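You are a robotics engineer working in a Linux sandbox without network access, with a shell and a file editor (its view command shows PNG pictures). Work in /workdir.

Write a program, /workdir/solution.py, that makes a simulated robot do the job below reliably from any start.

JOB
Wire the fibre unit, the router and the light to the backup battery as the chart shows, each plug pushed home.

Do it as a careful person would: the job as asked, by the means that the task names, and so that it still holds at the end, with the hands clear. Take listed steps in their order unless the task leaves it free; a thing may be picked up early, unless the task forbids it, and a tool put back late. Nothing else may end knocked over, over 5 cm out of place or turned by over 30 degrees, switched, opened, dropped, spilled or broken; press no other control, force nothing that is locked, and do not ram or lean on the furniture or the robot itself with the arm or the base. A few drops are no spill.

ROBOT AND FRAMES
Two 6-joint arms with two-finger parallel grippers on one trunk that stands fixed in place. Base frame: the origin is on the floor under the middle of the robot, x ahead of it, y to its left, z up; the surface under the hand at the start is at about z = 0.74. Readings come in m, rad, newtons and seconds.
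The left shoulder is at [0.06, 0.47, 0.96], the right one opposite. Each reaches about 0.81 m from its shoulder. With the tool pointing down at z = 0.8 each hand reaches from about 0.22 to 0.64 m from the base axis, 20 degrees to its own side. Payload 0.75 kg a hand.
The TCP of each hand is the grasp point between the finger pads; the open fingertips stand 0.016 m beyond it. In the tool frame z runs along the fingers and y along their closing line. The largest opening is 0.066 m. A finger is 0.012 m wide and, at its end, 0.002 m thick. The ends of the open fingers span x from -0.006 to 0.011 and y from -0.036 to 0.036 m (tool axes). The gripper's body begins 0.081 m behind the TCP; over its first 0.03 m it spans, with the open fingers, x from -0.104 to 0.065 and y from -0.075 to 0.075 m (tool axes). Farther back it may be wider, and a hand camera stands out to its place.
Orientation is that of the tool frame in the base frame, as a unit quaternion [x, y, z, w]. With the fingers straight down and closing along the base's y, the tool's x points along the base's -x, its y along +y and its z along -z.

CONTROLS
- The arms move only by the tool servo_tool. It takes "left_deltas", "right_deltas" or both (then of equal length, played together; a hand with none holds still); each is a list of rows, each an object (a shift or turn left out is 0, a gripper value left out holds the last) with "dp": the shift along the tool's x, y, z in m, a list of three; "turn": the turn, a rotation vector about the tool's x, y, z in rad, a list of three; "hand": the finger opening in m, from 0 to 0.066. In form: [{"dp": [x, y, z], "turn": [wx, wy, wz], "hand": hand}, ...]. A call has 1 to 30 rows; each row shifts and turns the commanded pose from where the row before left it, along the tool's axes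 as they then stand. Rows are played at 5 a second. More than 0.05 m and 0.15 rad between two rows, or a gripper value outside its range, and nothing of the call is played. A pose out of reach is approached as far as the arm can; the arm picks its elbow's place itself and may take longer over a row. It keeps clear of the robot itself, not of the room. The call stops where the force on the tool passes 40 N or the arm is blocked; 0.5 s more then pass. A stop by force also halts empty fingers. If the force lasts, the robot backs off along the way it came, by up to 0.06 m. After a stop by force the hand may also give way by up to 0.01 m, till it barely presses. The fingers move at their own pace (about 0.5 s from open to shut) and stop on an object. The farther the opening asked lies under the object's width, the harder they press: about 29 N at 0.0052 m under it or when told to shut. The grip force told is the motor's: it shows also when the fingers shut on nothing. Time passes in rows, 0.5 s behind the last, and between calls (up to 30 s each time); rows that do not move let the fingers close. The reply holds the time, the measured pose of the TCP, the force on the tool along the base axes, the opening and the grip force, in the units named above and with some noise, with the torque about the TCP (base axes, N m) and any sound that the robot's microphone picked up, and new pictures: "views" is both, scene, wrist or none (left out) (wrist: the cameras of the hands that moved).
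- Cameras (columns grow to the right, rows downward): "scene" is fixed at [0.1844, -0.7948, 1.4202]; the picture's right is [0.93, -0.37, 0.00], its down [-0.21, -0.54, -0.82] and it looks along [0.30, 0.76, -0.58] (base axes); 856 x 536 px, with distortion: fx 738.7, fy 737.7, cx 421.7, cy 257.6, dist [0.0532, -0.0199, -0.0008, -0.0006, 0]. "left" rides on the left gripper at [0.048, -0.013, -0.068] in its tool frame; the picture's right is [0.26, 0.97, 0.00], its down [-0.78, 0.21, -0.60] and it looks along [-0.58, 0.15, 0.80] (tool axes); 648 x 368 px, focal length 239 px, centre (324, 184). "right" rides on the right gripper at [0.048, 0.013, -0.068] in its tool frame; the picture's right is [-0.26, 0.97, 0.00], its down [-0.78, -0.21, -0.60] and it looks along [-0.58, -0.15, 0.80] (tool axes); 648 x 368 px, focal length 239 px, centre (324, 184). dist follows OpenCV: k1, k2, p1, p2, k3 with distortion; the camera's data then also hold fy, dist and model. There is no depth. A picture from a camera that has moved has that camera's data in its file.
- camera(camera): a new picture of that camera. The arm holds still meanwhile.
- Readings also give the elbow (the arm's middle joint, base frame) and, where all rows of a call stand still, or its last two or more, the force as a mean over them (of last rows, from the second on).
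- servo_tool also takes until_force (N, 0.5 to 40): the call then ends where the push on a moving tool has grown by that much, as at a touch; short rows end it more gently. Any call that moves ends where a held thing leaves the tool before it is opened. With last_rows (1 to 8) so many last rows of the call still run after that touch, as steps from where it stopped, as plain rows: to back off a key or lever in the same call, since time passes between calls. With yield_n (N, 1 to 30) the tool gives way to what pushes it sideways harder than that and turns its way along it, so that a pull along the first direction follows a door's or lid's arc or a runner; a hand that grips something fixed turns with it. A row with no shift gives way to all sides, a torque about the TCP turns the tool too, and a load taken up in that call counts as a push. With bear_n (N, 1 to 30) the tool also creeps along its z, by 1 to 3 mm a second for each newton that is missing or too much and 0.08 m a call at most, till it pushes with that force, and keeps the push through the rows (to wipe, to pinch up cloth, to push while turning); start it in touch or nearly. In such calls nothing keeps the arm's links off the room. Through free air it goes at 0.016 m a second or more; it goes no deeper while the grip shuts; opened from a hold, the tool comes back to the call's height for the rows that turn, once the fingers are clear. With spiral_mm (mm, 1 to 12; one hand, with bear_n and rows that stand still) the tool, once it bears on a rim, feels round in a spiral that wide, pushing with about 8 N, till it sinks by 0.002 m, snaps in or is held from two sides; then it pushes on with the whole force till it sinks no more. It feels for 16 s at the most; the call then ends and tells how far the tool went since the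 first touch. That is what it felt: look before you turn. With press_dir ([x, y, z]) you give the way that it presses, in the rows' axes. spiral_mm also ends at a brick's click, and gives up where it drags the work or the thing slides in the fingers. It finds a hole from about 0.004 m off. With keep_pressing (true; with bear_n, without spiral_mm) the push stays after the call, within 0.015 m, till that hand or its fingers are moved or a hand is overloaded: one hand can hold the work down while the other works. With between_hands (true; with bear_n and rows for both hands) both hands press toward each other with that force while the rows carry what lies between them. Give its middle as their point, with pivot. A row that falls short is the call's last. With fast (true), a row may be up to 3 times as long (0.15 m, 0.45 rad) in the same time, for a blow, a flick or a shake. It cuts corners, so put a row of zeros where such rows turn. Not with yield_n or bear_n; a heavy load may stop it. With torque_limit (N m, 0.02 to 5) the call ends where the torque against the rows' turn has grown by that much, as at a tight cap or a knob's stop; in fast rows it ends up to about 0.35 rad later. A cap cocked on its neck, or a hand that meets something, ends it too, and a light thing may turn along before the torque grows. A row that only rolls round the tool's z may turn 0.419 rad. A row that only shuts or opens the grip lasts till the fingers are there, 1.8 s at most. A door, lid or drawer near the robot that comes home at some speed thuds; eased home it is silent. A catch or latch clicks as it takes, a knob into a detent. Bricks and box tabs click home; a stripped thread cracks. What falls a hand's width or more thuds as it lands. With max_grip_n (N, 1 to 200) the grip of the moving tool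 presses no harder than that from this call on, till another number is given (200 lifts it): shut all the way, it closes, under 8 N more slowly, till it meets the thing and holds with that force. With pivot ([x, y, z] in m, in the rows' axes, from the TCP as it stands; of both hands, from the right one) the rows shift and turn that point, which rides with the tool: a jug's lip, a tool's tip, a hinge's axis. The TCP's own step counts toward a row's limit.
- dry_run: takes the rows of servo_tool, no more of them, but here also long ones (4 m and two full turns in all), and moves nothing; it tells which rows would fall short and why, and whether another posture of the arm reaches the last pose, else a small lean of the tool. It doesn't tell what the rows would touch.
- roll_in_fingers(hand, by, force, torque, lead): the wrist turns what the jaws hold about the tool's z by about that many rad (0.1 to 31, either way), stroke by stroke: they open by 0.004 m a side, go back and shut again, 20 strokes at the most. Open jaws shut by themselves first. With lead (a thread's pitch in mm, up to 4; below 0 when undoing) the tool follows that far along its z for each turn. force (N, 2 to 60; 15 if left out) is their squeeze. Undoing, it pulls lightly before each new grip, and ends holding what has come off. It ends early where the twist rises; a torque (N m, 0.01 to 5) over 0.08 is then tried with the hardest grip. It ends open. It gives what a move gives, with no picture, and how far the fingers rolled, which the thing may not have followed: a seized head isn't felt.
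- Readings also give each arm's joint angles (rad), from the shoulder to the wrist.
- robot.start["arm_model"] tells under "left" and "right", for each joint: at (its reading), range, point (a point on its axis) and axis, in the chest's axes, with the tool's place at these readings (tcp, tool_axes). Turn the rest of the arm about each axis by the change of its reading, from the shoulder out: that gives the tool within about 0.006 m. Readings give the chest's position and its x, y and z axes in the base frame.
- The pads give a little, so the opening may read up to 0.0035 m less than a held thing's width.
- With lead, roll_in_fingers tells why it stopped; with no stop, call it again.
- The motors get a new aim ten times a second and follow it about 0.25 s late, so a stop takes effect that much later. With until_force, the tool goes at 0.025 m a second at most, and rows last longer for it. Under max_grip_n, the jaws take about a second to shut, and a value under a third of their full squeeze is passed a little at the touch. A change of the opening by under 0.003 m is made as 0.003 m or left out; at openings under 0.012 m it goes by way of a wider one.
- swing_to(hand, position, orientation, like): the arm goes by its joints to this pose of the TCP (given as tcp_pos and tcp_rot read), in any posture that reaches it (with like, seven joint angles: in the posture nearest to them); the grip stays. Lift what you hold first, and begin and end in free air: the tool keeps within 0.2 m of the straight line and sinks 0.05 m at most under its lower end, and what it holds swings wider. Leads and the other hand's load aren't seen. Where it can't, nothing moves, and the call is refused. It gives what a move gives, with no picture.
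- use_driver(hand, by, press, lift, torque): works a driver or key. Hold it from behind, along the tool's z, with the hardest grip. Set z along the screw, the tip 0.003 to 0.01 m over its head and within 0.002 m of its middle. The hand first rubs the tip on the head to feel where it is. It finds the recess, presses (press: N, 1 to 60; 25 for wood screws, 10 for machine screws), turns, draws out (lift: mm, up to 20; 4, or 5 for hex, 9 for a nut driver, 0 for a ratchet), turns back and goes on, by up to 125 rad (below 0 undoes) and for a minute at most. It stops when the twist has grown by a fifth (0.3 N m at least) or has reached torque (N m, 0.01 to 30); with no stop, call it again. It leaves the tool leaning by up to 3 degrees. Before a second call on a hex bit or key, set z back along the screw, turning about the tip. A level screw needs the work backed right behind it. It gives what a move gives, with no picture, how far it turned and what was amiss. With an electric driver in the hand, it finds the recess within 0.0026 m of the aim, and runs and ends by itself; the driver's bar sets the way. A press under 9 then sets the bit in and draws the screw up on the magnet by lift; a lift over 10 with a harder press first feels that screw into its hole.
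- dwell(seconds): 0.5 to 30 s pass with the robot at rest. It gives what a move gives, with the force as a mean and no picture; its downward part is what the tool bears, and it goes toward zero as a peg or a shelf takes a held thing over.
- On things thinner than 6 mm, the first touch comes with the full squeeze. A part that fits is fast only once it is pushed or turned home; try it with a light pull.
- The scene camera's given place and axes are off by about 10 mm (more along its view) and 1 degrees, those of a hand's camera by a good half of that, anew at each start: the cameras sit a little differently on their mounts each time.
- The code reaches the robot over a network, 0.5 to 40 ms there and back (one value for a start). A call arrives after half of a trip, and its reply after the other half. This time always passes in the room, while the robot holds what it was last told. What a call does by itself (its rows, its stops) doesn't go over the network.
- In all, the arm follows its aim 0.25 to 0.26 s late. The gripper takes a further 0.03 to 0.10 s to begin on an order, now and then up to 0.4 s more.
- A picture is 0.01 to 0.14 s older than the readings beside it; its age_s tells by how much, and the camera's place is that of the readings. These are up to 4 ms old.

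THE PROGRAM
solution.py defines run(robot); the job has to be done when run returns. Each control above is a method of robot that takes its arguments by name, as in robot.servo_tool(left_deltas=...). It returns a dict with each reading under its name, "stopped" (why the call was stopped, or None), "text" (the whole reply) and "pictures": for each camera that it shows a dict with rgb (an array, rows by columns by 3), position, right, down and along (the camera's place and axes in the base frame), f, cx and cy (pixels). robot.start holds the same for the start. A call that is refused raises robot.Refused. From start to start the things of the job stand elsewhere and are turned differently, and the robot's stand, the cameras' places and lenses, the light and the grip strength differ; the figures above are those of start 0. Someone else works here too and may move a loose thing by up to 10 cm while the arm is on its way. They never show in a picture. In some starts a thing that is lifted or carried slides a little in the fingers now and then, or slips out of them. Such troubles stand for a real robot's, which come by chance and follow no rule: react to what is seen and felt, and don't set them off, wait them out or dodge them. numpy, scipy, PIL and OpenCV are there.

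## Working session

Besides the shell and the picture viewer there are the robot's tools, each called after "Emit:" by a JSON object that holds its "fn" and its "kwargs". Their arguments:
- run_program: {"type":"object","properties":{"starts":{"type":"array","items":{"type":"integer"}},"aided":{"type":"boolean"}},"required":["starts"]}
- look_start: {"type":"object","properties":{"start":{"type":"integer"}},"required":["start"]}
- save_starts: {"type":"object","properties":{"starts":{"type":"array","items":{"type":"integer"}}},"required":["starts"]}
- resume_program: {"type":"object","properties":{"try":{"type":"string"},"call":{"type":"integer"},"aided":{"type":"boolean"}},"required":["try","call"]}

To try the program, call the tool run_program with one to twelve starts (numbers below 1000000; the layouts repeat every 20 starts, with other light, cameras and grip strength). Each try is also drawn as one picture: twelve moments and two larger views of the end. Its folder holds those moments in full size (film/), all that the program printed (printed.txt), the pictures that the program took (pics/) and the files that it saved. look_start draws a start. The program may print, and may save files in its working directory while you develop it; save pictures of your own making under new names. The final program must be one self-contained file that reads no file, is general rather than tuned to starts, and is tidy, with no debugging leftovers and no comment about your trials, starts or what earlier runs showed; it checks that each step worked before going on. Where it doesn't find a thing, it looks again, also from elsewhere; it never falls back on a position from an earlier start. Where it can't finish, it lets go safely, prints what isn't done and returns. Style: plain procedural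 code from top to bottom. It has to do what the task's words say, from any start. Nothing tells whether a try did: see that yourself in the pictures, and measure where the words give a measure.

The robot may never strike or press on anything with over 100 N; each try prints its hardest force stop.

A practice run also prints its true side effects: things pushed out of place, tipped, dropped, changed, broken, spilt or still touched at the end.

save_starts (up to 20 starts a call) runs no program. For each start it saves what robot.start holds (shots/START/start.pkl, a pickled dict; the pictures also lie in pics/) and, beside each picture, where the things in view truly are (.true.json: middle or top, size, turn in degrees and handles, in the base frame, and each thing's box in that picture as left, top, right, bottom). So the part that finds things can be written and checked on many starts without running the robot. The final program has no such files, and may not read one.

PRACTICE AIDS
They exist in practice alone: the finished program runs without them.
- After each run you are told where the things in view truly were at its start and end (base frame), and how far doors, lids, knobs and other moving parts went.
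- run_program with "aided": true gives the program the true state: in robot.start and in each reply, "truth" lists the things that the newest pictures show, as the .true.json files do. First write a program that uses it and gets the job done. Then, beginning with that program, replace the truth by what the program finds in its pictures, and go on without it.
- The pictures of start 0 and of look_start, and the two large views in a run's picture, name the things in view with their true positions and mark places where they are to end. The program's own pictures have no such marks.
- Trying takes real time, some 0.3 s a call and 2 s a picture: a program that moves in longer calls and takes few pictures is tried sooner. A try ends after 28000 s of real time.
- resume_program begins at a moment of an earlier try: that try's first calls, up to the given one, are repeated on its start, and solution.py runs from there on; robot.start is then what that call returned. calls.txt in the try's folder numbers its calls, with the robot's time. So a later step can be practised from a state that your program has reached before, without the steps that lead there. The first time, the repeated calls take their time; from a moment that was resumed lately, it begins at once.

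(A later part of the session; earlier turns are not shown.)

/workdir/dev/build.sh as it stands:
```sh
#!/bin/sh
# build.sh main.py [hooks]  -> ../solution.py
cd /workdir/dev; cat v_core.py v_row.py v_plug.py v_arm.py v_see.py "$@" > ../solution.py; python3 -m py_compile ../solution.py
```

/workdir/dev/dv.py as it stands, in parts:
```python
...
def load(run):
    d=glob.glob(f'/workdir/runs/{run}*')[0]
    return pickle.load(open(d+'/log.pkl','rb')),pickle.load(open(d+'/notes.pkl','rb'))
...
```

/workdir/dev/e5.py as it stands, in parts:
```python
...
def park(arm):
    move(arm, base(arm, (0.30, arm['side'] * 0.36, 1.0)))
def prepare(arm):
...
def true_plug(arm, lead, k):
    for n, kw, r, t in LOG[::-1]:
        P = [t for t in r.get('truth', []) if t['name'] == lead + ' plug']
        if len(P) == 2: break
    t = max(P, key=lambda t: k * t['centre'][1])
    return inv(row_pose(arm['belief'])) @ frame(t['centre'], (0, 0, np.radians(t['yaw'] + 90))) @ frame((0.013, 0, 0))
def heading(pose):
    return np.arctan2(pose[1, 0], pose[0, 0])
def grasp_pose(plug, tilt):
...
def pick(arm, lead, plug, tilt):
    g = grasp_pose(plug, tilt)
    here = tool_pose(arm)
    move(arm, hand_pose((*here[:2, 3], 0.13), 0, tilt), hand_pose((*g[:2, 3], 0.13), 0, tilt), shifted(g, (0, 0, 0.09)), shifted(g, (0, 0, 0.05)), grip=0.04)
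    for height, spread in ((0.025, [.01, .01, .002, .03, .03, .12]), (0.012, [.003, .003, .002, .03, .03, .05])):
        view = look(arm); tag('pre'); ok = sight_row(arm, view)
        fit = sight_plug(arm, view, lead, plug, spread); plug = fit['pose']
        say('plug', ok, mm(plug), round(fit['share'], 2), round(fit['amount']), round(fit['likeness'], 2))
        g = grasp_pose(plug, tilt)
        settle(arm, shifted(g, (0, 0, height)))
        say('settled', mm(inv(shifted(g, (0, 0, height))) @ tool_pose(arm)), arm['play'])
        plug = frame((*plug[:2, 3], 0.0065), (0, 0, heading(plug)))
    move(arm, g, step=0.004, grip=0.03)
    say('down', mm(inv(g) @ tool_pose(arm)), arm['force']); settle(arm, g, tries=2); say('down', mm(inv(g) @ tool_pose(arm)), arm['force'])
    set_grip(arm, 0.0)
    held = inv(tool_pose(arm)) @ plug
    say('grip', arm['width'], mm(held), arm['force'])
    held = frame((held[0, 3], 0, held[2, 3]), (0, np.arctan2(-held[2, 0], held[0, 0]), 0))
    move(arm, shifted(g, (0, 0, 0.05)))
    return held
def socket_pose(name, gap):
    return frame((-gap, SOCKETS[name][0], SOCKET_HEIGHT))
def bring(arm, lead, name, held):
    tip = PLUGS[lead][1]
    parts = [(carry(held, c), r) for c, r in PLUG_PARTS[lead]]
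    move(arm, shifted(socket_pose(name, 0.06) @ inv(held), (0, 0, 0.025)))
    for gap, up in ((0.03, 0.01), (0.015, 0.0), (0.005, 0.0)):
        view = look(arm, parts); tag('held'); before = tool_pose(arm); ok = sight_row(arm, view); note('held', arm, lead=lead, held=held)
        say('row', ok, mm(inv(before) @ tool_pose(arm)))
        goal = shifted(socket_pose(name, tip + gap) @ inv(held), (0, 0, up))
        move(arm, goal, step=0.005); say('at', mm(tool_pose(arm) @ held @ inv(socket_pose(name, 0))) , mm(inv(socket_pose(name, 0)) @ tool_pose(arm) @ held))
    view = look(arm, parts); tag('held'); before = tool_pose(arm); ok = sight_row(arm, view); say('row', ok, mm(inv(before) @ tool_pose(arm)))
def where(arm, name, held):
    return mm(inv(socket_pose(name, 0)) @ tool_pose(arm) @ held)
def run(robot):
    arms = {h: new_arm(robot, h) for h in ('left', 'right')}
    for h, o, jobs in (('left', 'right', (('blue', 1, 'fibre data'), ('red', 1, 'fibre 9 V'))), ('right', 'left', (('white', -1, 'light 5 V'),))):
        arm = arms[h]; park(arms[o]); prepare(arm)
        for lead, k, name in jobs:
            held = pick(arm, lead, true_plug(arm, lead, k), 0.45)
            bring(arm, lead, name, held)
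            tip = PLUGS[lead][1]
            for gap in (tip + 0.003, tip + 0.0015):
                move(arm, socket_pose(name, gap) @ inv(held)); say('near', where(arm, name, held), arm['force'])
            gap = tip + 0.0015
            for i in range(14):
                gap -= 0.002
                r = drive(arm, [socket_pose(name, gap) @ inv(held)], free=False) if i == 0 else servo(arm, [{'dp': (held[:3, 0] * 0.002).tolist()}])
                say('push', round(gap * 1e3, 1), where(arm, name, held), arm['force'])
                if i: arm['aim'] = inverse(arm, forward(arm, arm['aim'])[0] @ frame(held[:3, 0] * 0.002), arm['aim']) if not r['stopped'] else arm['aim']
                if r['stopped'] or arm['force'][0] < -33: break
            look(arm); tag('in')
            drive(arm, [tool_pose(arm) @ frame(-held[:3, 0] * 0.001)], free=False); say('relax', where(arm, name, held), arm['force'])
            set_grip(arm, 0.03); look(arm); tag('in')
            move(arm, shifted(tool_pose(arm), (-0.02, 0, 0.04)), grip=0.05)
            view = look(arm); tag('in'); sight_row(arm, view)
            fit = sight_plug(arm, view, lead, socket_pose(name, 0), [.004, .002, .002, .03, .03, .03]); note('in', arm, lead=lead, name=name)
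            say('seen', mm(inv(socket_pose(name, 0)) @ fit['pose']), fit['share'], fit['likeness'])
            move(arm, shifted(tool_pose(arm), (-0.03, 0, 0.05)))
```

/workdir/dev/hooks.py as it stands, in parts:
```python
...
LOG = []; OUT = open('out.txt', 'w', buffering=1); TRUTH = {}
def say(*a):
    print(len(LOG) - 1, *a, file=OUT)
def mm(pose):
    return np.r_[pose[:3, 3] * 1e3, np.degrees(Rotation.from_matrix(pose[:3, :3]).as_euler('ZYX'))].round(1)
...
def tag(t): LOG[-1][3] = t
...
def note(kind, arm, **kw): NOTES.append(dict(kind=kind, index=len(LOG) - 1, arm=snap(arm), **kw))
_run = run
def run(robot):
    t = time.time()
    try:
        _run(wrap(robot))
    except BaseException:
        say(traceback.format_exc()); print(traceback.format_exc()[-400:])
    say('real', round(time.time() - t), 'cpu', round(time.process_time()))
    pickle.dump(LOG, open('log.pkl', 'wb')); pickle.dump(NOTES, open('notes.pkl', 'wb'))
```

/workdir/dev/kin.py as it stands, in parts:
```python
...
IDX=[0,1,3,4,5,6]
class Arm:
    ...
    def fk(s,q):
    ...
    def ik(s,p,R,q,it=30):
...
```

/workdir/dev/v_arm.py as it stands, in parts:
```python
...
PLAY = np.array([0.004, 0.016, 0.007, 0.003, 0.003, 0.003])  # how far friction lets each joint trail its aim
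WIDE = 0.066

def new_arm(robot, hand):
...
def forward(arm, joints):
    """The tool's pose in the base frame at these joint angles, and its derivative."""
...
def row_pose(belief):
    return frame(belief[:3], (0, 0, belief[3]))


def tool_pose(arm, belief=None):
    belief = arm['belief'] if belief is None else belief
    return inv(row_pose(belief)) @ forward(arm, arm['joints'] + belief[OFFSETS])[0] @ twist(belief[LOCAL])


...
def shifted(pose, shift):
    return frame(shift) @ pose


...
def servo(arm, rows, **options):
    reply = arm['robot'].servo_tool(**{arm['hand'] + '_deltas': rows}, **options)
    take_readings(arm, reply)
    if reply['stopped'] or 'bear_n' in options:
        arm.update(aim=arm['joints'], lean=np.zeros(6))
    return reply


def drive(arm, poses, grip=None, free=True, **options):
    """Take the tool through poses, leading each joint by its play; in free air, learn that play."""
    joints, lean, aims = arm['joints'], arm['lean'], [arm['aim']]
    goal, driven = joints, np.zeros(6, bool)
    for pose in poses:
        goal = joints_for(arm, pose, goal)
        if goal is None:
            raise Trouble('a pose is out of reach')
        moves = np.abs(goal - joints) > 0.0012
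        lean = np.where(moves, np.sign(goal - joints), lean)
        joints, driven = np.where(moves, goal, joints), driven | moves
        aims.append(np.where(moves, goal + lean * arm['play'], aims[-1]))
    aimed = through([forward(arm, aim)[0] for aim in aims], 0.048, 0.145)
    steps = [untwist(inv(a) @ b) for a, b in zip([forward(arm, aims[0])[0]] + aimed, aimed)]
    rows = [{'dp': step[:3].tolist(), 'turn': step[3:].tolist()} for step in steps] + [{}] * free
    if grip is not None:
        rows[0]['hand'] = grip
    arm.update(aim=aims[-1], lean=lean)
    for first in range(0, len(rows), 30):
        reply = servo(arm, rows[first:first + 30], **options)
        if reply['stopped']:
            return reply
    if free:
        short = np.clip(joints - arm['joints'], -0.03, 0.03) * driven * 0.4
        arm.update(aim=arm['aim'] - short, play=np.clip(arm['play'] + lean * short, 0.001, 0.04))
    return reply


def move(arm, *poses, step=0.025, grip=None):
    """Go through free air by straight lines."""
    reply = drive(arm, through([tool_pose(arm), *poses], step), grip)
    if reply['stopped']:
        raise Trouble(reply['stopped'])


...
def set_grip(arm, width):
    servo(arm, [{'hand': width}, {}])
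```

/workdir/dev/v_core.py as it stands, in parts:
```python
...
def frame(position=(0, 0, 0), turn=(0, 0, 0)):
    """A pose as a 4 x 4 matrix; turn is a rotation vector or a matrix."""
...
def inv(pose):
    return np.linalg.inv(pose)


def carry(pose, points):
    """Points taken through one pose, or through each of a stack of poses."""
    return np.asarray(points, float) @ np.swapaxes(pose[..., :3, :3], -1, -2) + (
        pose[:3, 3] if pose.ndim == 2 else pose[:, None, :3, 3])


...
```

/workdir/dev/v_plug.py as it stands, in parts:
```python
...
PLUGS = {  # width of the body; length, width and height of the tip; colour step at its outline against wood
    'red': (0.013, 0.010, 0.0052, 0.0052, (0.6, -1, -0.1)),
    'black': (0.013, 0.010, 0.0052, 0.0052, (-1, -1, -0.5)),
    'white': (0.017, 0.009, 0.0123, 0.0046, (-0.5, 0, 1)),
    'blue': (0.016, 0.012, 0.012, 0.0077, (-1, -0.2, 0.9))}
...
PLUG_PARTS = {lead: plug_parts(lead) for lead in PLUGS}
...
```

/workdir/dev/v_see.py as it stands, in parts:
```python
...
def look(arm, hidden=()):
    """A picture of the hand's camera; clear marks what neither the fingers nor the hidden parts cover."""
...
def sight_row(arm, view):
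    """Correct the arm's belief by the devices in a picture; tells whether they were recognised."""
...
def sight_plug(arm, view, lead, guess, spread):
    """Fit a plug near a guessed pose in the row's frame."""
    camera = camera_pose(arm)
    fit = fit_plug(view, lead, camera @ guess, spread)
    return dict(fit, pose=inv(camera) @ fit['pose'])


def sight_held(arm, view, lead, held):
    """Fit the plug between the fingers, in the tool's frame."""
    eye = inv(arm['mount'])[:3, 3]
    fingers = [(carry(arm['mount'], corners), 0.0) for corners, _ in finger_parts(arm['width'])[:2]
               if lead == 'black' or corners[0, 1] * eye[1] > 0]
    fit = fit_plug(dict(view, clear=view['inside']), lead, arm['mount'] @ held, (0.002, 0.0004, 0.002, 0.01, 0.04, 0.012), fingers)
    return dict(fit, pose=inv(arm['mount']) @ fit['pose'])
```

View /workdir/tmp/a.png

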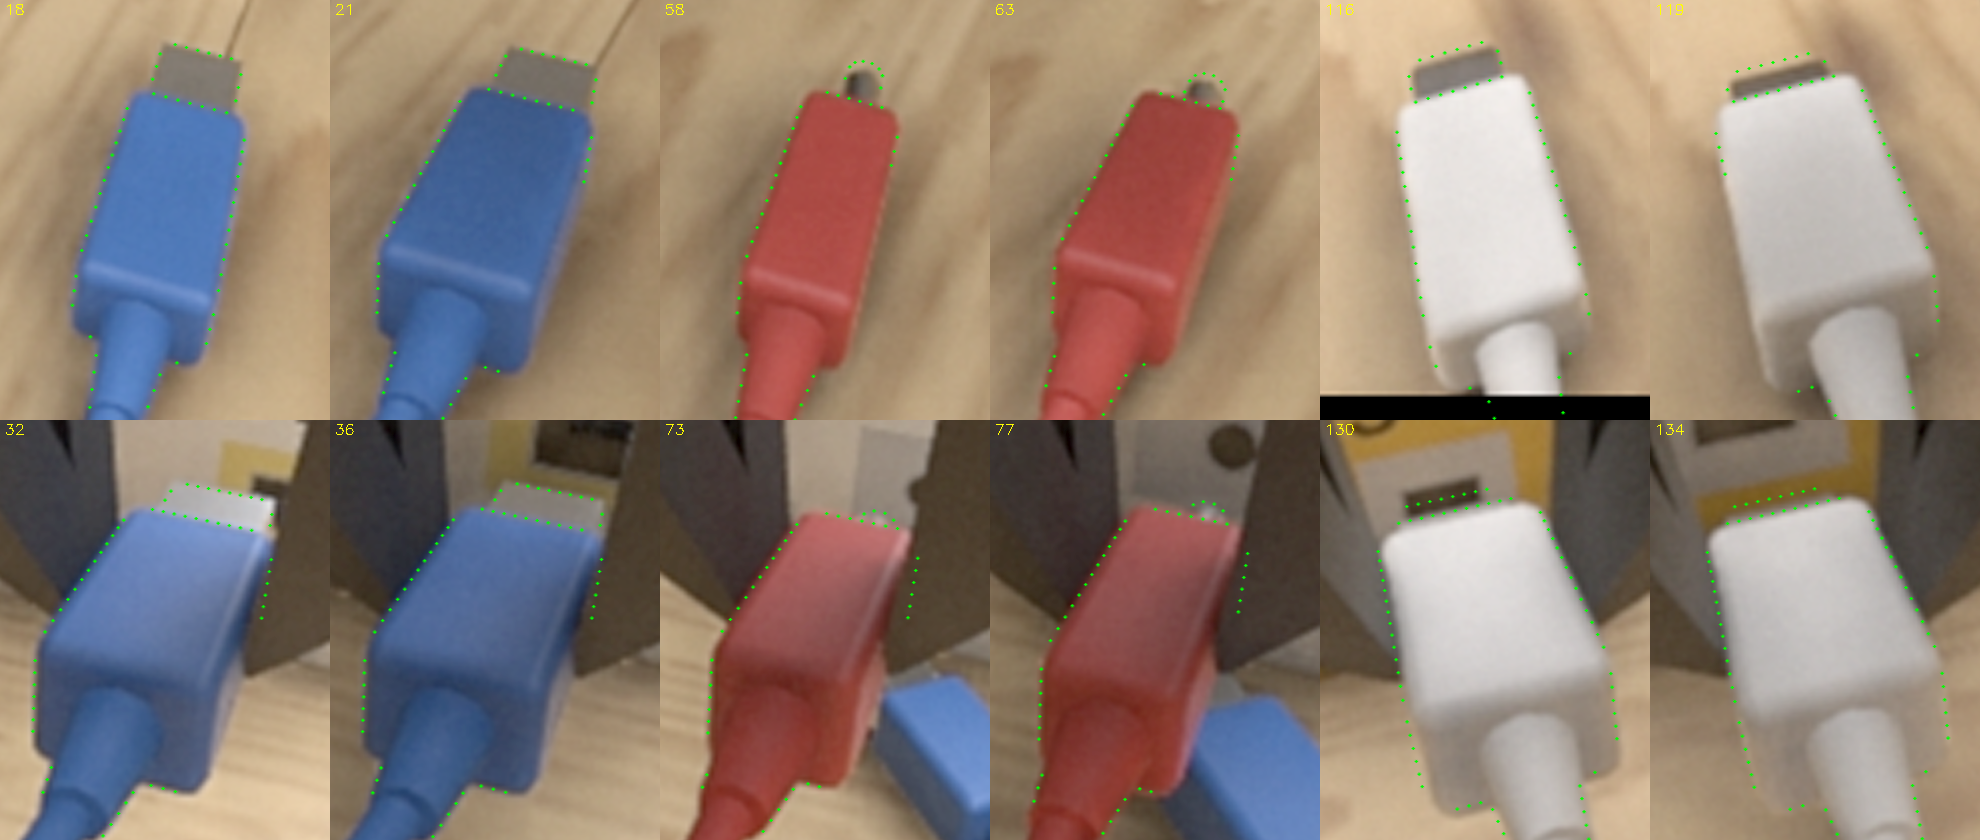

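```bash
cd /workdir/dev; python3 - <<'E'
s=open('e5.py').read()
s=s.replace("[.01, .01, .002, .03, .03, .12]","[.01, .01, .003, .015, .015, .12]").replace("[.003, .003, .002, .03, .03, .05]","[.003, .003, .002, .015, .015, .05]")
s=s.replace("plug = frame((*plug[:2, 3], 0.0065), (0, 0, heading(plug)))","plug = frame(plug[:3, 3], (0, 0, heading(plug)))")
s=s.replace("+ 0.001\n","+ 0.001 + plug[2, 3] - 0.0065\n").replace("(0, 0, np.radians(t['yaw'] + 90))) @ frame((0.013, 0, 0))","(0, 0, np.radians(t['yaw'] + 90))) @ frame((0.013, 0, 0))\n    g[2, 3] = 0.0065\n    return g").replace("    return inv(row_pose(arm['belief'])) @ frame(t['centre']","    g = inv(row_pose(arm['belief'])) @ frame(t['centre']")
s=s.replace("""        say('row', ok, mm(inv(before) @ tool_pose(arm)))
        goal""","""        fit = sight_held(arm, view, lead, first); held = fit['pose']
        say('row', ok, mm(inv(before) @ tool_pose(arm)), 'held', mm(inv(first) @ held), round(fit['share'], 2))
        goal""").replace("    tip = PLUGS[lead][1]\n    parts","    first = held\n    tip = PLUGS[lead][1]\n    parts")
s=s.replace("say('row', ok, mm(inv(before) @ tool_pose(arm)))\ndef where","say('row', ok, mm(inv(before) @ tool_pose(arm)))\n    return held\ndef where")
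s=s.replace("            bring(arm, lead, name, held)","            held = bring(arm, lead, name, held)")
s=s.replace("held = pick(arm, lead, true_plug(arm, lead, k), 0.45)","held = pick(arm, lead, true_plug(arm, lead, k), 0.3 if lead == 'white' else 0.45)")
s=s.replace("say('at', mm(tool_pose(arm) @ held @ inv(socket_pose(name, 0))) , mm(","say('at', mm(")
open('e5.py','w').write(s)
E
./build.sh e5.py hooks.py
```

```text
(no output)
```

Emit:
{"fn": "run_program", "kwargs": {"starts": [0], "aided": true}}

```text
start 0: the program ran to its end; ended at 202 s after 158 calls; force stops 3, the hardest at 40 N; side effects: none; picture: runs/007_start0/film.png
truly, at the start (base frame, m): blue lead middle [0.396, 0.12, 0.743]; blue plug middle [0.381, 0.257, 0.746], turned 6.0 degrees; blue plug middle [0.411, -0.016, 0.746], turned -174.0 degrees; black lead middle [0.436, -0.028, 0.743]; black plug middle [0.468, 0.114, 0.746], turned -12.0 degrees; black plug middle [0.405, -0.171, 0.746], turned 168.0 degrees; red lead middle [0.337, 0.008, 0.742]; red plug middle [0.289, 0.26, 0.746], turned 11.0 degrees; red plug middle [0.384, -0.243, 0.746], turned -169.0 degrees; white lead middle [0.44, -0.108, 0.744]; white plug middle [0.439, 0.037, 0.747], turned 6.0 degrees; white plug middle [0.427, -0.253, 0.746], turned 173.0 degrees
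truly, at the end (base frame, m): blue lead middle [0.401, 0.126, 0.753]; blue plug middle [0.492, 0.197, 0.776], turned -89.0 degrees; blue plug middle [0.392, -0.001, 0.746], turned -165.0 degrees; black lead middle [0.436, -0.028, 0.743]; black plug middle [0.468, 0.114, 0.746], turned -12.0 degrees; black plug middle [0.405, -0.171, 0.746], turned 168.0 degrees; red lead middle [0.373, 0.066, 0.747]; red plug middle [0.487, 0.253, 0.775], turned -89.0 degrees; red plug middle [0.373, -0.182, 0.746], turned -170.0 degrees; white lead middle [0.391, -0.225, 0.756]; white plug middle [0.374, -0.092, 0.747], turned -14.0 degrees; white plug middle [0.49, -0.3, 0.776], turned -90.0 degrees; wiring chart middle [0.77, -0.206, 0.873], turned -80.0 degrees
```

```bash
cd /workdir; cat $(ls -d runs/* | tail -1)/out.txt | grep -v -e settled -e ' at ' | cut -c1-170
```

```text
6 mount True [ 50.9 -16.  -65.4  75.   -0.1 -36.5]
9 row True [ 0.5155 -0.0325  0.7407  0.0076  0.0026 -0.0032  0.0007 -0.0213 -0.0334 -0.0146  0.0001  0.0001  0.      0.001  -0.0012  0.0002]
11 row True [ 0.5156 -0.0332  0.74    0.0039 -0.0008 -0.002   0.0008 -0.0176 -0.0367 -0.0212  0.0002  0.0003 -0.0001  0.0006 -0.0011 -0.0016]
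13 row True [ 0.5159 -0.0334  0.7396  0.0015 -0.0029 -0.      0.0004 -0.0174 -0.0395 -0.0255 -0.0002 -0.0001  0.0004 -0.0002 -0.0009 -0.    ]
15 row True [ 0.5165 -0.034   0.7402  0.0015 -0.0028  0.0001 -0.0009 -0.0183 -0.0402 -0.0259  0.0003 -0.0002  0.0003  0.0001 -0.0034  0.0014]
18 plug False [-126.8  307.4    4.2   96.6    0.2   -0.1] 1.0 51 0.98
21 plug False [-127.3  308.1    4.4   96.8   -0.3    0.4] 1.0 46 0.97
24 down [-0.8 -0.9 -1.  -0.1 -0.1 -0.1] [-8.1  7.3  6.6]
26 down [-0.7 -0.7 -1.   0.2 -0.2  0.2] [ 8.  -2.9 12.5]
27 grip 0.0148 [ -6.9  -0.6  19.1 179.9 -25.8 180. ] [ 4.2 -2.8 13.3]
30 row True [-0.7 -0.5  0.6  0.  -0.2  0.1] held [-0.2  0.6  0.7  0.6 -0.2 -0.1] 1.0
32 row True [ 0.6  0.3 -0.4  0.  -0.1  0.1] held [-0.8  0.2  1.3 -0.3 -2.4  0.2] 0.91
34 row True [-0.1 -0.1 -0.  -0.  -0.1 -0.2] held [-0.8  0.3  1.4 -0.4 -3.1  0.2] 1.0
36 row True [ 0.1 -0.4 -0.1 -0.  -0.  -0.1]
37 near [-15.1   0.1  -0.4  -0.   -0.    0. ] [-8.9  5.   2.5]
38 near [-13.4   0.2   0.1  -0.2  -0.2  -0. ] [-8.3  5.7  1. ]
39 push 11.5 [-11.9   0.7  -0.5   0.3   0.3  -0.2] [-7.7  5.9  1.9]
40 push 9.5 [-10.3   0.1  -0.7   0.3   0.3  -0.1] [-9.   5.8  2.1]
41 push 7.5 [-9.6 -0.2 -0.7  0.3  0.4 -0.1] [-11.6   7.6   3. ]
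42 push 5.5 [-8.5 -0.1 -0.8  0.4  0.5 -0. ] [-14.1   7.2   3.9]
43 push 3.5 [-6.8 -0.1 -0.7  0.5  0.6  0. ] [-13.8   7.8   5.1]
44 push 1.5 [-5.  -0.1 -1.   0.4  0.6 -0.1] [-18.1   9.2   6.8]
45 push -0.5 [-4.1 -0.1 -1.   0.5  0.7  0.1] [-19.9  11.5   8.4]
46 push -2.5 [-4.1 -0.2 -1.1  0.4  0.8  0.2] [-21.9  10.6   9.1]
47 push -4.5 [-3.1 -0.4 -1.2  0.4  1.   0.3] [-23.4  10.6   9.8]
48 push -6.5 [-3.  -0.5 -1.3  0.4  1.2  0.3] [-27.1  12.6  12.7]
49 push -8.5 [-0.7 -0.4 -2.   0.5  1.3  0.4] [-25.4  11.8  12.2]
50    > servo_tool {} {'heard': 'snap'}
50 push -10.5 [ 1.4 -0.4 -2.1  0.4  1.2  0.4] [-27.5  13.2  13.2]
51 push -12.5 [ 1.5 -0.4 -2.1  0.4  1.4  0.5] [-31.9  15.4  13.2]
52 push -14.5 [ 1.3 -0.  -2.1  0.5  1.7  0.8] [-0.9 -0.7  6.5]
54 relax [ 1.1  0.  -2.   0.2  1.3  0.6] [ 8.1 -5.4 -0.9]
58 seen [ 1.4  0.2 -1.5  1.  -0.4  0.6] 0.9027777777527005 0.9204591
61 plug False [-220.   311.1    3.7  101.     0.1    0.1] 0.95 33 0.98
66 plug False [-219.9  311.1    3.8  100.9   -0.2    0.1] 0.96 39 0.98
68 down [-0.8  0.3 -1.   0.1 -0.   0.1] [-7.9  8.1 10.5]
70 down [-0.7 -0.2 -0.9 -0.4 -0.2 -0.2] [ 0.7 -2.9 20.1]
71 grip 0.0121 [  -6.7    1.5   19.2  179.8  -25.9 -179.9] [ 0.6  0.7 14.9]
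74 row True [ 0.   0.3 -0.3  0.  -0.1  0. ] held [-0.8  0.1  1.2  0.   1.4 -0. ] 0.79
76 row True [-0.1  0.1  0.3 -0.1 -0.   0.1] held [-0.7  0.2  1.1  0.1  1.2  0. ] 0.76
78 row False [ 0. -0.  0.  0.  0. -0.] held [-0.6  0.2  1.1  0.1  1.1  0.1] 0.73
80 row False [ 0. -0.  0.  0.  0. -0.]
81 near [-11.5   1.1   0.5   0.1  -0.1   0. ] [-7.2  4.3  2.5]
82 near [-11.   -0.4   0.2  -0.3   0.2   0.2] [-5.6  4.9  1.9]
83 push 9.5 [-10.5  -0.4  -0.5  -0.1   0.2  -0. ] [-5.8  3.7  2.6]
84 push 7.5 [-8.6  0.2 -1.1 -0.   0.3 -0. ] [-8.3  4.7  5.4]
85 push 5.5 [-7.2  0.5 -1.   0.   0.4 -0.1] [-11.3   6.9   3.7]
86 push 3.5 [-5.9  0.2 -1.4 -0.   0.4 -0.1] [-15.9   8.3   6.4]
87 push 1.5 [-5.7  0.3 -1.5  0.   0.5 -0.1] [-19.3   8.8   9.1]
88 push -0.5 [-4.   0.5 -1.3  0.1  0.5 -0. ] [-22.6   9.3  11.2]
89 push -2.5 [-3.6  0.4 -1.2  0.1  0.5 -0.1] [-23.2   9.8  11.6]
90 push -4.5 [-3.1  0.1 -1.5  0.2  0.7  0. ] [-27.   11.3  12.2]
91 push -6.5 [-2.8 -0.  -2.1  0.4  1.   0.1] [-30.   11.9  14.8]
92 push -8.5 [-2.9  0.4 -2.3  0.4  1.1  0.4] [-5.3  3.   2.3]
94 relax [-3.   0.4 -2.3  0.5  1.2  0.3] [ 6.7 -3.2 -1.1]
98 seen [-2.9  0.5 -2.   1.3 -0.8  0.5] 0.898539604902374 0.9716498
105 mount True [ 44.8   7.  -66.3 105.2  -0.1 -36.9]
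108 row True [ 0.5123 -0.036   0.7408  0.0056 -0.0083 -0.0019 -0.0038  0.0299 -0.0382  0.0755 -0.     -0.      0.0001 -0.0009 -0.0002  0.0011]
110 row True [ 0.5132 -0.0355  0.742   0.0055 -0.0084 -0.0022 -0.0052  0.0287 -0.04    0.0758 -0.0001  0.0001  0.0002  0.0001 -0.003   0.0007]
112 row True [ 0.514  -0.0353  0.7417  0.0024 -0.0061 -0.0001 -0.0059  0.022  -0.0407  0.0865 -0.0002 -0.0001  0.     -0.0007 -0.0035  0.0015]
114 row True [ 0.514  -0.0353  0.7419  0.0036 -0.0069 -0.001  -0.0059  0.023  -0.0406  0.0834 -0.0001 -0.0001 -0.0004  0.0008 -0.0013 -0.0003]
117 plug True [ -79.4 -229.9    5.3  -96.5    0.4    0.1] 0.94 52 0.83
120 plug False [ -79.1 -229.8    5.5  -96.6    0.2   -0.1] 0.96 63 0.84
125 down [-0.2  1.2 -2.1  0.2  0.3 -0.3] [-2.9 -2.1  3.9]
126 down [ 0.2  0.5  0.2 -0.   0.1 -0.2] [-7.8 -6.7  4.5]
127 grip 0.016 [  -8.8   -0.5   15.7 -179.5  -17.4  179.7] [-6.8 -4.4  3.1]
130 row True [-0.6  0.8  0.7  0.1  0.  -0.3] held [ 3.1 -0.3 -1.2 -0.6  2.3 -0.1] 0.75
132 row True [-0.  -0.   0.2 -0.1 -0.1 -0. ] held [ 2.6 -0.2 -0.7 -0.4  1.5  0.1] 0.72
134 row True [-0.3  0.1 -0.1  0.  -0.1 -0.1] held [ 0.  -0.2 -0.2 -0.3 -0.6  0.1] 0.9
136 row True [ 0.3 -0.   0.  -0.1  0.  -0.1]
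137 near [-12.4  -0.5  -0.5  -0.2   0.2   0.2] [-8.3 -3.3  2.2]
138 near [-10.1  -0.5   0.6   0.4  -0.   -0.4] [-7.1 -4.   1.2]
139 push 8.5 [-9.9  0.5 -0.1  0.3 -0.  -0.1] [-8.6 -3.3  2.7]
140 push 6.5 [-8.4  1.1 -0.9  0.4 -0.  -0.1] [-8.2 -2.9  3.2]
141 push 4.5 [-6.8  1.4 -1.2  0.3  0.  -0. ] [-11.1  -3.3   2.5]
142 push 2.5 [-6.5  1.3 -1.4  0.1  0.3 -0.1] [-16.1  -6.2   6.4]
143 push 0.5 [-6.5  1.3 -1.3  0.3  0.4 -0.3] [-16.7  -5.7   6.1]
144 push -1.5 [-6.1  0.8 -1.5  0.2  0.9 -0.4] [-23.2  -7.8  10.4]
145 push -3.5 [-3.3  0.4 -1.2 -0.   0.8 -0.3] [-20.2  -7.3   8.5]
146 push -5.5 [-3.   0.5 -1.3 -0.1  1.  -0.4] [-24.6  -9.4  10.6]
147 push -7.5 [-1.5  0.6 -1.9 -0.2  1.1 -0.4] [-27.5 -10.3  12.7]
148 push -9.5 [ 1.4  0.5 -1.9 -0.2  0.9 -0.4] [-23.9  -9.8  12.6]
149 push -11.5 [ 2.3  0.4 -2.   0.   1.1 -0.6] [-27.4 -10.1  12.9]
150 push -13.5 [ 2.6  0.4 -2.3  0.1  1.3 -0.6] [-30.4 -10.8  12.9]
151 push -15.5 [ 2.5  0.1 -2.6  0.1  1.8 -0.9] [-2.7 -0.7  8.4]
153 relax [ 2.2  0.2 -2.5  0.2  1.6 -0.8] [ 8.5  4.2 -0.7]
157 seen [ 0.7  0.2 -1.2  0.1  1.4 -0.2] 0.9874999999753126 0.83182
158 real 204 cpu 10
```

```bash
cd /workdir/dev
python3 - <<'E'
import pickle,numpy as np
from kin import *
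for st in(0,1):
  L=pickle.load(open(f'../runs/005_start{st}/log.pkl','rb'))
  for h in('left','right'):
    A=Arm(L[0][2],h);X=[];Y=[]
    for n,kw,r,t in L:
        if t!='j' or h+'_deltas' not in kw:continue
        q=np.array(r[h+'_joint angles'])[IDX];p,R,J=A.fk(q);qc=A.ik(*r['cmd'],q)[0]
        X.append(qc-q);Y.append(-J.T@np.r_[r[h+'_contact_force'],r[h+'_torque']])
    X=np.array(X);Y=np.array(Y)
    print(st,h,[ (round(np.polyfit(X[:,j],Y[:,j],1)[0]),round(np.corrcoef(X[:,j],Y[:,j])[0,1],2),round(np.abs(Y[:,j]).max(),2)) for j in range(6)])
L=pickle.load(open(f'../runs/007_start0/log.pkl','rb'))
for h,a,b in(('left',39,51),('left',83,91),('right',139,150)):
    A=Arm(L[0][2],h);X=[];Y=[];q=np.array(L[a][2][h+'_joint angles'])[IDX];p,R,_=A.fk(q);qc=q
    for n,kw,r,t in L[a+1:b+1]:
        p=p+R@kw[h+'_deltas'][0]['dp'];qc=A.ik(p,R,qc)[0];q=np.array(r[h+'_joint angles'])[IDX];J=A.fk(q)[2]
        X.append(qc-q);Y.append(-J.T@np.r_[r[h+'_contact_force'],r[h+'_torque']])
    X=np.array(X);Y=np.array(Y)
    print(h,[ (round(np.polyfit(X[:,j],Y[:,j],1)[0]),round(np.corrcoef(X[:,j],Y[:,j])[0,1],2),round(np.abs(Y[:,j]).max(),2)) for j in range(6)])
print(L[52][2]['text'][:700])
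E
```

```text
0 left [(-58, np.float64(-0.47), np.float64(1.26)), (12, np.float64(0.33), np.float64(2.24)), (252, np.float64(0.81), np.float64(3.53)), (-16, np.float64(-0.47), np.float64(0.41)), (107, np.float64(0.52), np.float64(2.85)), (-1, np.float64(-0.15), np.float64(0.07))]
0 right [(-87, np.float64(-0.51), np.float64(1.44)), (18, np.float64(0.45), np.float64(2.05)), (323, np.float64(0.87), np.float64(3.6)), (-11, np.float64(-0.32), np.float64(0.48)), (159, np.float64(0.61), np.float64(2.91)), (0, np.float64(-0.04), np.float64(0.1))]
1 left [(-53, np.float64(-0.47), np.float64(1.15)), (3, np.float64(0.05), np.float64(2.24)), (307, np.float64(0.82), np.float64(3.9)), (-11, np.float64(-0.39), np.float64(0.58)), (129, np.float64(0.57), np.float64(3.04)), (1, np.float64(0.14), np.float64(0.1))]
1 right [(-105, np.float64(-0.59), np.float64(1.57)), (4, np.float64(0.11), np.float64(2.24)), (318, np.float64(0.83), np.float64(4.14)), (-8, np.float64(-0.24), np.float64(0.56)), (213, np.float64(0.76), np.float64(3.31)), (0, np.float64(-0.07), np.float64(0.07))]
left [(134, np.float64(0.93), np.float64(1.88)), (253, np.float64(0.92), np.float64(1.81)), (330, np.float64(0.89), np.float64(9.15)), (67, np.float64(0.96), np.float64(1.2)), (163, np.float64(0.96), np.float64(5.46)), (11, np.float64(0.54), np.float64(0.07))]
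left [(122, np.float64(0.94), np.float64(1.18)), (144, np.float64(0.75), np.float64(1.85)), (314, np.float64(0.98), np.float64(8.37)), (99, np.float64(0.86), np.float64(1.06)), (188, np.float64(0.83), np.float64(4.03)), (5, np.float64(0.86), np.float64(0.05))]
right [(22, np.float64(0.14), np.float64(0.61)), (131, np.float64(0.78), np.float64(1.63)), (345, np.float64(0.97), np.float64(9.18)), (65, np.float64(0.83), np.float64(0.63)), (159, np.float64(0.98), np.float64(5.4)), (17, np.float64(0.84), np.float64(0.09))]
clock: 69.2
left_tcp_pos: [0.4972, 0.2044, 0.7857]
left_tcp_rot: [-0.027, 0.986, 0.014, 0.161]
left_contact_force: [-0.9, -0.7, 6.5]
left_torque: [-0.08, -0.11, -0.07]
left_grip_width: 0.0148
left_grip_force: 28.5
left_joint angles: [0.63, 0.649, 0.0, 1.6, -0.351, 0.681, 0.935]
left_elbow: [0.2449, 0.335, 1.163]
right_tcp_pos: [0.2975, -0.361, 1.0023]
right_tcp_rot: [0.0, 1.0, 0.006, 0.004]
right_contact_force: [1.4, -0.7, 0.4]
right_torque: [-0.08, 0.12, -0.06]
right_grip_width: 0.0659
right_grip_force: 0.1
right_joint angles: [0.424, -0.309, 0.0, 2.087, 0.009, 1.353, 0.421]
right_elbow: [0.029, -0.4839, 1.264]
left joints allow a turn about the tool's z of: [4.014, -2.094]
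chest position: 
```

```bash
cd /workdir/dev; python3 - <<'E'
import pickle,numpy as np
from kin import *
L=pickle.load(open(f'../runs/004_start0/log.pkl','rb'))
for h,a,b in(('left',8,10),('left',30,32),('right',52,56),('right',74,76)):
    A=Arm(L[0][2],h)
    for n,kw,r,t in L[a:b+1]:
        if 'cmd' not in r or r['stopped']:continue
        q=np.array(r[h+'_joint angles'])[IDX];p,R,J=A.fk(q);qc=A.ik(*r['cmd'],q)[0]
        print(h,((qc-q)*1e3).round(0),(-J.T@np.r_[r[h+'_contact_force'],r[h+'_torque']]).round(2),r[h+'_contact_force'],r[h+'_torque'])
L=pickle.load(open(f'../runs/007_start0/log.pkl','rb'))
for h,a,b in(('left',39,51),):
    A=Arm(L[0][2],h);X=[];Y=[];q=np.array(L[a][2][h+'_joint angles'])[IDX];p,R,_=A.fk(q);qc=q
    for n,kw,r,t in L[a+1:b+1]:
        p=p+R@kw[h+'_deltas'][0]['dp'];qc=A.ik(p,R,qc)[0];q=np.array(r[h+'_joint angles'])[IDX];J=A.fk(q)[2]
        print(h,((qc-q)*1e3).round(0),(-J.T@np.r_[r[h+'_contact_force'],r[h+'_torque']]).round(2),r[h+'_contact_force'],r[h+'_torque'])
E
```

```text
left [-4. 15.  6. -7. -0.  7.] [ 0.05  1.15  0.12  0.11 -0.66  0.05] [-0.4, 0.3, 4.0] [0.2, 0.22, 0.04]
left [-4. 15.  2. -7.  1.  6.] [-0.19  1.35  0.45  0.01 -0.5   0.01] [-0.2, -0.7, 4.1] [0.19, 0.21, 0.08]
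left [ -4.  39.  -2.  -6. -17.  14.] [-0.68  7.93  1.33 -0.   -3.01  0.24] [-4.9, 0.9, 24.6] [0.13, 0.78, 0.09]
left [ -9.  71. -15.   0. -28.  21.] [ 0.48  0.09 -2.19  0.05 -2.71 -0.03] [-8.7, 8.8, 4.6] [0.14, -0.05, 0.03]
left [-11.  72. -26.   0. -22.  14.] [ 0.   -0.3  -2.52 -0.22 -2.91 -0.09] [-9.9, 8.5, 4.5] [0.2, 0.0, 0.12]
left [-11.  68. -35.  -0. -34.  18.] [-0.8   4.55 -1.53 -0.26 -4.67  0.  ] [-16.2, 12.3, 15.9] [-0.08, 0.12, 0.04]
right [ -3. -13.  -7.  -6.  -5.   1.] [ 0.82 -0.34 -2.58 -0.08 -1.98  0.01] [-5.8, -6.0, 3.2] [-0.15, 0.12, -0.05]
right [ -2. -13.  -7.  -6.  -4.   2.] [ 0.51  0.03 -2.27 -0.15 -1.91  0.03] [-5.7, -5.1, 4.0] [-0.14, 0.16, -0.05]
right [ -2.   2.  -8.  -6. -17.   6.] [ 0.42  4.42 -1.37 -0.01 -3.33  0.18] [-8.2, -6.5, 15.8] [-0.03, 0.5, -0.05]
right [ -2.  23. -10.  -4. -33.  18.] [ 0.43  8.26 -2.49 -0.06 -6.16  0.38] [-15.6, -11.5, 29.4] [-0.1, 0.92, -0.04]
right [ -8.  44. -13. -31. -55.  52.] [ 0.12  0.1  -1.77 -0.32 -1.37 -0.03] [-4.5, -3.3, 3.3] [-0.1, 0.1, -0.09]
right [ -8.  47. -16. -32. -58.  52.] [ 0.1   0.91 -2.62 -0.45 -2.21  0.05] [-7.5, -5.6, 7.3] [0.03, 0.16, -0.02]
right [ -8.  71. -19. -35. -74.  62.] [-0.17  6.3  -1.59 -0.3  -4.17  0.22] [-10.3, -6.5, 23.7] [-0.1, 0.72, -0.11]
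left [-1. -0. -0.  1. -2. -2.] [ 0.01 -0.51 -3.23 -0.32 -1.56 -0.01] [-9.0, 5.8, 2.1] [-0.22, -0.2, -0.08]
left [-4.  1. -1. -1. -4. -2.] [ 0.03 -0.65 -4.22 -0.35 -2.14  0.05] [-11.6, 7.6, 3.0] [-0.18, -0.18, -0.13]
left [-5.  3. -4. -3. -6. -3.] [-0.73 -0.45 -4.6  -0.59 -2.31 -0.01] [-14.1, 7.2, 3.9] [-0.2, -0.22, -0.07]
left [-5.  4. -4. -3. -8. -5.] [-0.38  0.08 -4.35 -0.46 -2.39  0.01] [-13.8, 7.8, 5.1] [-0.15, -0.19, -0.07]
left [-5.  4. -5. -4. -6. -3.] [-0.92  0.27 -5.43 -0.69 -2.97  0.01] [-18.1, 9.2, 6.8] [-0.21, -0.23, -0.09]
left [ -8.   5.  -6.  -4. -10.  -6.] [-0.4   0.65 -5.98 -0.59 -3.46 -0.  ] [-19.9, 11.5, 8.4] [-0.2, -0.31, -0.08]
left [-11.   7. -11.  -5. -10.  -7.] [-1.31  0.76 -6.24 -0.82 -3.57 -0.  ] [-21.9, 10.6, 9.1] [-0.18, -0.27, -0.07]
left [-11.   8. -12.  -6. -12.  -6.] [-1.67  0.97 -6.43 -0.92 -3.69 -0.03] [-23.4, 10.6, 9.8] [-0.19, -0.34, -0.05]
left [-14.   9. -11. -10. -17.  -5.] [-1.85  1.7  -7.2  -1.03 -4.36 -0.  ] [-27.1, 12.6, 12.7] [-0.23, -0.27, -0.09]
left [-14.   8. -10. -11. -20.  -5.] [-1.57  1.51 -6.88 -1.01 -4.37 -0.07] [-25.4, 11.8, 12.2] [-0.04, -0.08, 0.05]
left [-15.   8. -11. -10. -18.  -4.] [-1.63  1.81 -7.31 -1.   -4.55 -0.  ] [-27.5, 13.2, 13.2] [-0.21, -0.22, -0.08]
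left [-15.   9. -12. -12. -23.  -2.] [-1.88  0.95 -9.15 -1.2  -5.46  0.06] [-31.9, 15.4, 13.2] [-0.21, -0.19, -0.14]
```

```bash
cd /workdir/dev; python3 - <<'E'
s=open('e5.py').read()
s=s[:s.index('def run(robot)')]
open('ex.py','w').write(s)
s=open('v_arm.py').read()
s=s.replace("WIDE = 0.066","STIFFNESS = np.array([125, 265, 330, 70, 150, 20])  # N m per rad\nWIDE = 0.066")
s=s.replace("def drive(arm, poses, grip=None, free=True, **options):","def drive(arm, poses, grip=None, free=True, load=0.0, **options):")
s=s.replace("aims.append(np.where(moves, goal + lean * arm['play'], aims[-1]))","aims.append(np.where(moves, goal + lean * arm['play'], aims[-1]) if free else goal + lean * arm['play'] + load / STIFFNESS)")
open('v_arm.py','w').write(s)
E
cat > e6.py <<'E'
def load_for(arm, held, force):
    pose, slope = forward(arm, arm['joints'])
    push = pose[:3, :3] @ held[:3, 0] * force
    return slope.T @ np.r_[push, np.cross(pose[:3, :3] @ held[:3, 3], push)]
def push(arm, name, held, sign=1, verbose=True, limit=30, off=(0, 0)):
    force = 0; trace = []
    for i in range(22):
        before = tool_pose(arm); gap = -where(arm, name, held)[0] / 1e3
        goal = before @ frame(held[:3, 0] * 0.002 * sign)
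        if sign > 0 and force < 5: goal = shifted(socket_pose(name, gap - 0.002), (0, *off)) @ inv(held)
        r = drive(arm, [goal], free=False, load=load_for(arm, held, force * sign))
        gain = (inv(before @ held) @ tool_pose(arm) @ held)[0, 3] * sign
        trace.append(f"{force}:{where(arm, name, held)[0]}")
        if verbose: say('push', force, where(arm, name, held), arm['force'])
        if r['stopped']: break
        if sign < 0 and gap > 0.013: break
        if gain < 0.001:
            if force >= limit: break
            force = min(force + 4, limit)
        elif gain > 0.003: force = max(0, force - 8)
    say('trace', sign, ' '.join(trace), where(arm, name, held), arm['force'])
    drive(arm, [tool_pose(arm)], free=False)
def line_up(arm, lead, name, held, off):
    tip = PLUGS[lead][1]
    parts = [(carry(held, c), r) for c, r in PLUG_PARTS[lead]]
    move(arm, socket_pose(name, 0.03) @ inv(held), step=0.005)
    view = look(arm, parts); tag('held'); ok = sight_row(arm, view); fit = sight_held(arm, view, lead, held); note('held', arm, lead=lead, held=held)
    say('held', ok, mm(inv(held) @ fit['pose']), round(fit['share'], 2))
    for gap in (0.008, 0.004, 0.002):
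        move(arm, shifted(socket_pose(name, tip + gap), (0, *off)) @ inv(held), step=0.005)
    say('OFFSET', off, where(arm, name, held), arm['force'])
def run(robot):
    arms = {h: new_arm(robot, h) for h in ('left', 'right')}
    for h, o, lead, k, name in (('left', 'right', 'red', 1, 'fibre 9 V'), ('right', 'left', 'white', -1, 'light 5 V')):
        arm = arms[h]; park(arms[o]); prepare(arm)
        held = pick(arm, lead, true_plug(arm, lead, k), 0.3 if lead == 'white' else 0.45)
        held = bring(arm, lead, name, held)
        for i, off in enumerate([(0, 0), (0.0015, 0), (0, 0.002), (0, -0.0015), (-0.003, 0), (0, 0.0035)]):
            line_up(arm, lead, name, held, off); push(arm, name, held, verbose=i == 0, off=off); push(arm, name, held, -1, False)
        for off in [(0, 0), (0.003, 0.002)]:
            line_up(arm, lead, name, held, off)
            r = servo(arm, [{}] * 5, bear_n=26, spiral_mm=4, press_dir=held[:3, 0].tolist()); say('spiral', where(arm, name, held), arm['force'], r['clock'] - LOG[-2][2]['clock'])
            if off == (0, 0): push(arm, name, held, -1, False)
        set_grip(arm, 0.03)
        move(arm, shifted(tool_pose(arm), (-0.02, 0, 0.04)), grip=0.05)
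        view = look(arm); tag('in'); sight_row(arm, view)
        fit = sight_plug(arm, view, lead, socket_pose(name, 0), [.004, .002, .002, .03, .03, .03]); note('in', arm, lead=lead, name=name)
        say('seen', mm(inv(socket_pose(name, 0)) @ fit['pose']), fit['share'], fit['likeness'])
        move(arm, shifted(tool_pose(arm), (-0.03, 0, 0.05)))
E
./build.sh ex.py e6.py hooks.py
```

```text
(no output)
```

Emit:
{"fn": "run_program", "kwargs": {"starts": [0], "aided": true}}

```text
start 0: the program ran to its end; ended at 473 s after 432 calls; force stops 14, the hardest at 40 N; side effects: none; picture: runs/008_start0/film.png
truly, at the start (base frame, m): blue lead middle [0.396, 0.12, 0.743]; blue plug middle [0.381, 0.257, 0.746], turned 6.0 degrees; blue plug middle [0.411, -0.016, 0.746], turned -174.0 degrees; black lead middle [0.436, -0.028, 0.743]; black plug middle [0.468, 0.114, 0.746], turned -12.0 degrees; black plug middle [0.405, -0.171, 0.746], turned 168.0 degrees; red lead middle [0.337, 0.008, 0.742]; red plug middle [0.289, 0.26, 0.746], turned 11.0 degrees; red plug middle [0.384, -0.243, 0.746], turned -169.0 degrees; white lead middle [0.44, -0.108, 0.744]; white plug middle [0.439, 0.037, 0.747], turned 6.0 degrees; white plug middle [0.427, -0.253, 0.746], turned 173.0 degrees
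truly, at the end (base frame, m): blue lead middle [0.396, 0.12, 0.743]; blue plug middle [0.381, 0.257, 0.746], turned 6.0 degrees; blue plug middle [0.406, -0.017, 0.746], turned -179.0 degrees; black lead middle [0.438, -0.029, 0.743]; black plug middle [0.468, 0.114, 0.746], turned -12.0 degrees; black plug middle [0.405, -0.171, 0.746], turned 167.0 degrees; red lead middle [0.373, 0.071, 0.748]; red plug middle [0.49, 0.253, 0.776], turned -89.0 degrees; red plug middle [0.376, -0.177, 0.746], turned -170.0 degrees; white lead middle [0.389, -0.225, 0.743]; white plug middle [0.374, -0.087, 0.747], turned -15.0 degrees; white plug middle [0.475, -0.332, 0.746], turned -122.0 degrees; wiring chart middle [0.77, -0.206, 0.873], turned -80.0 degrees
```

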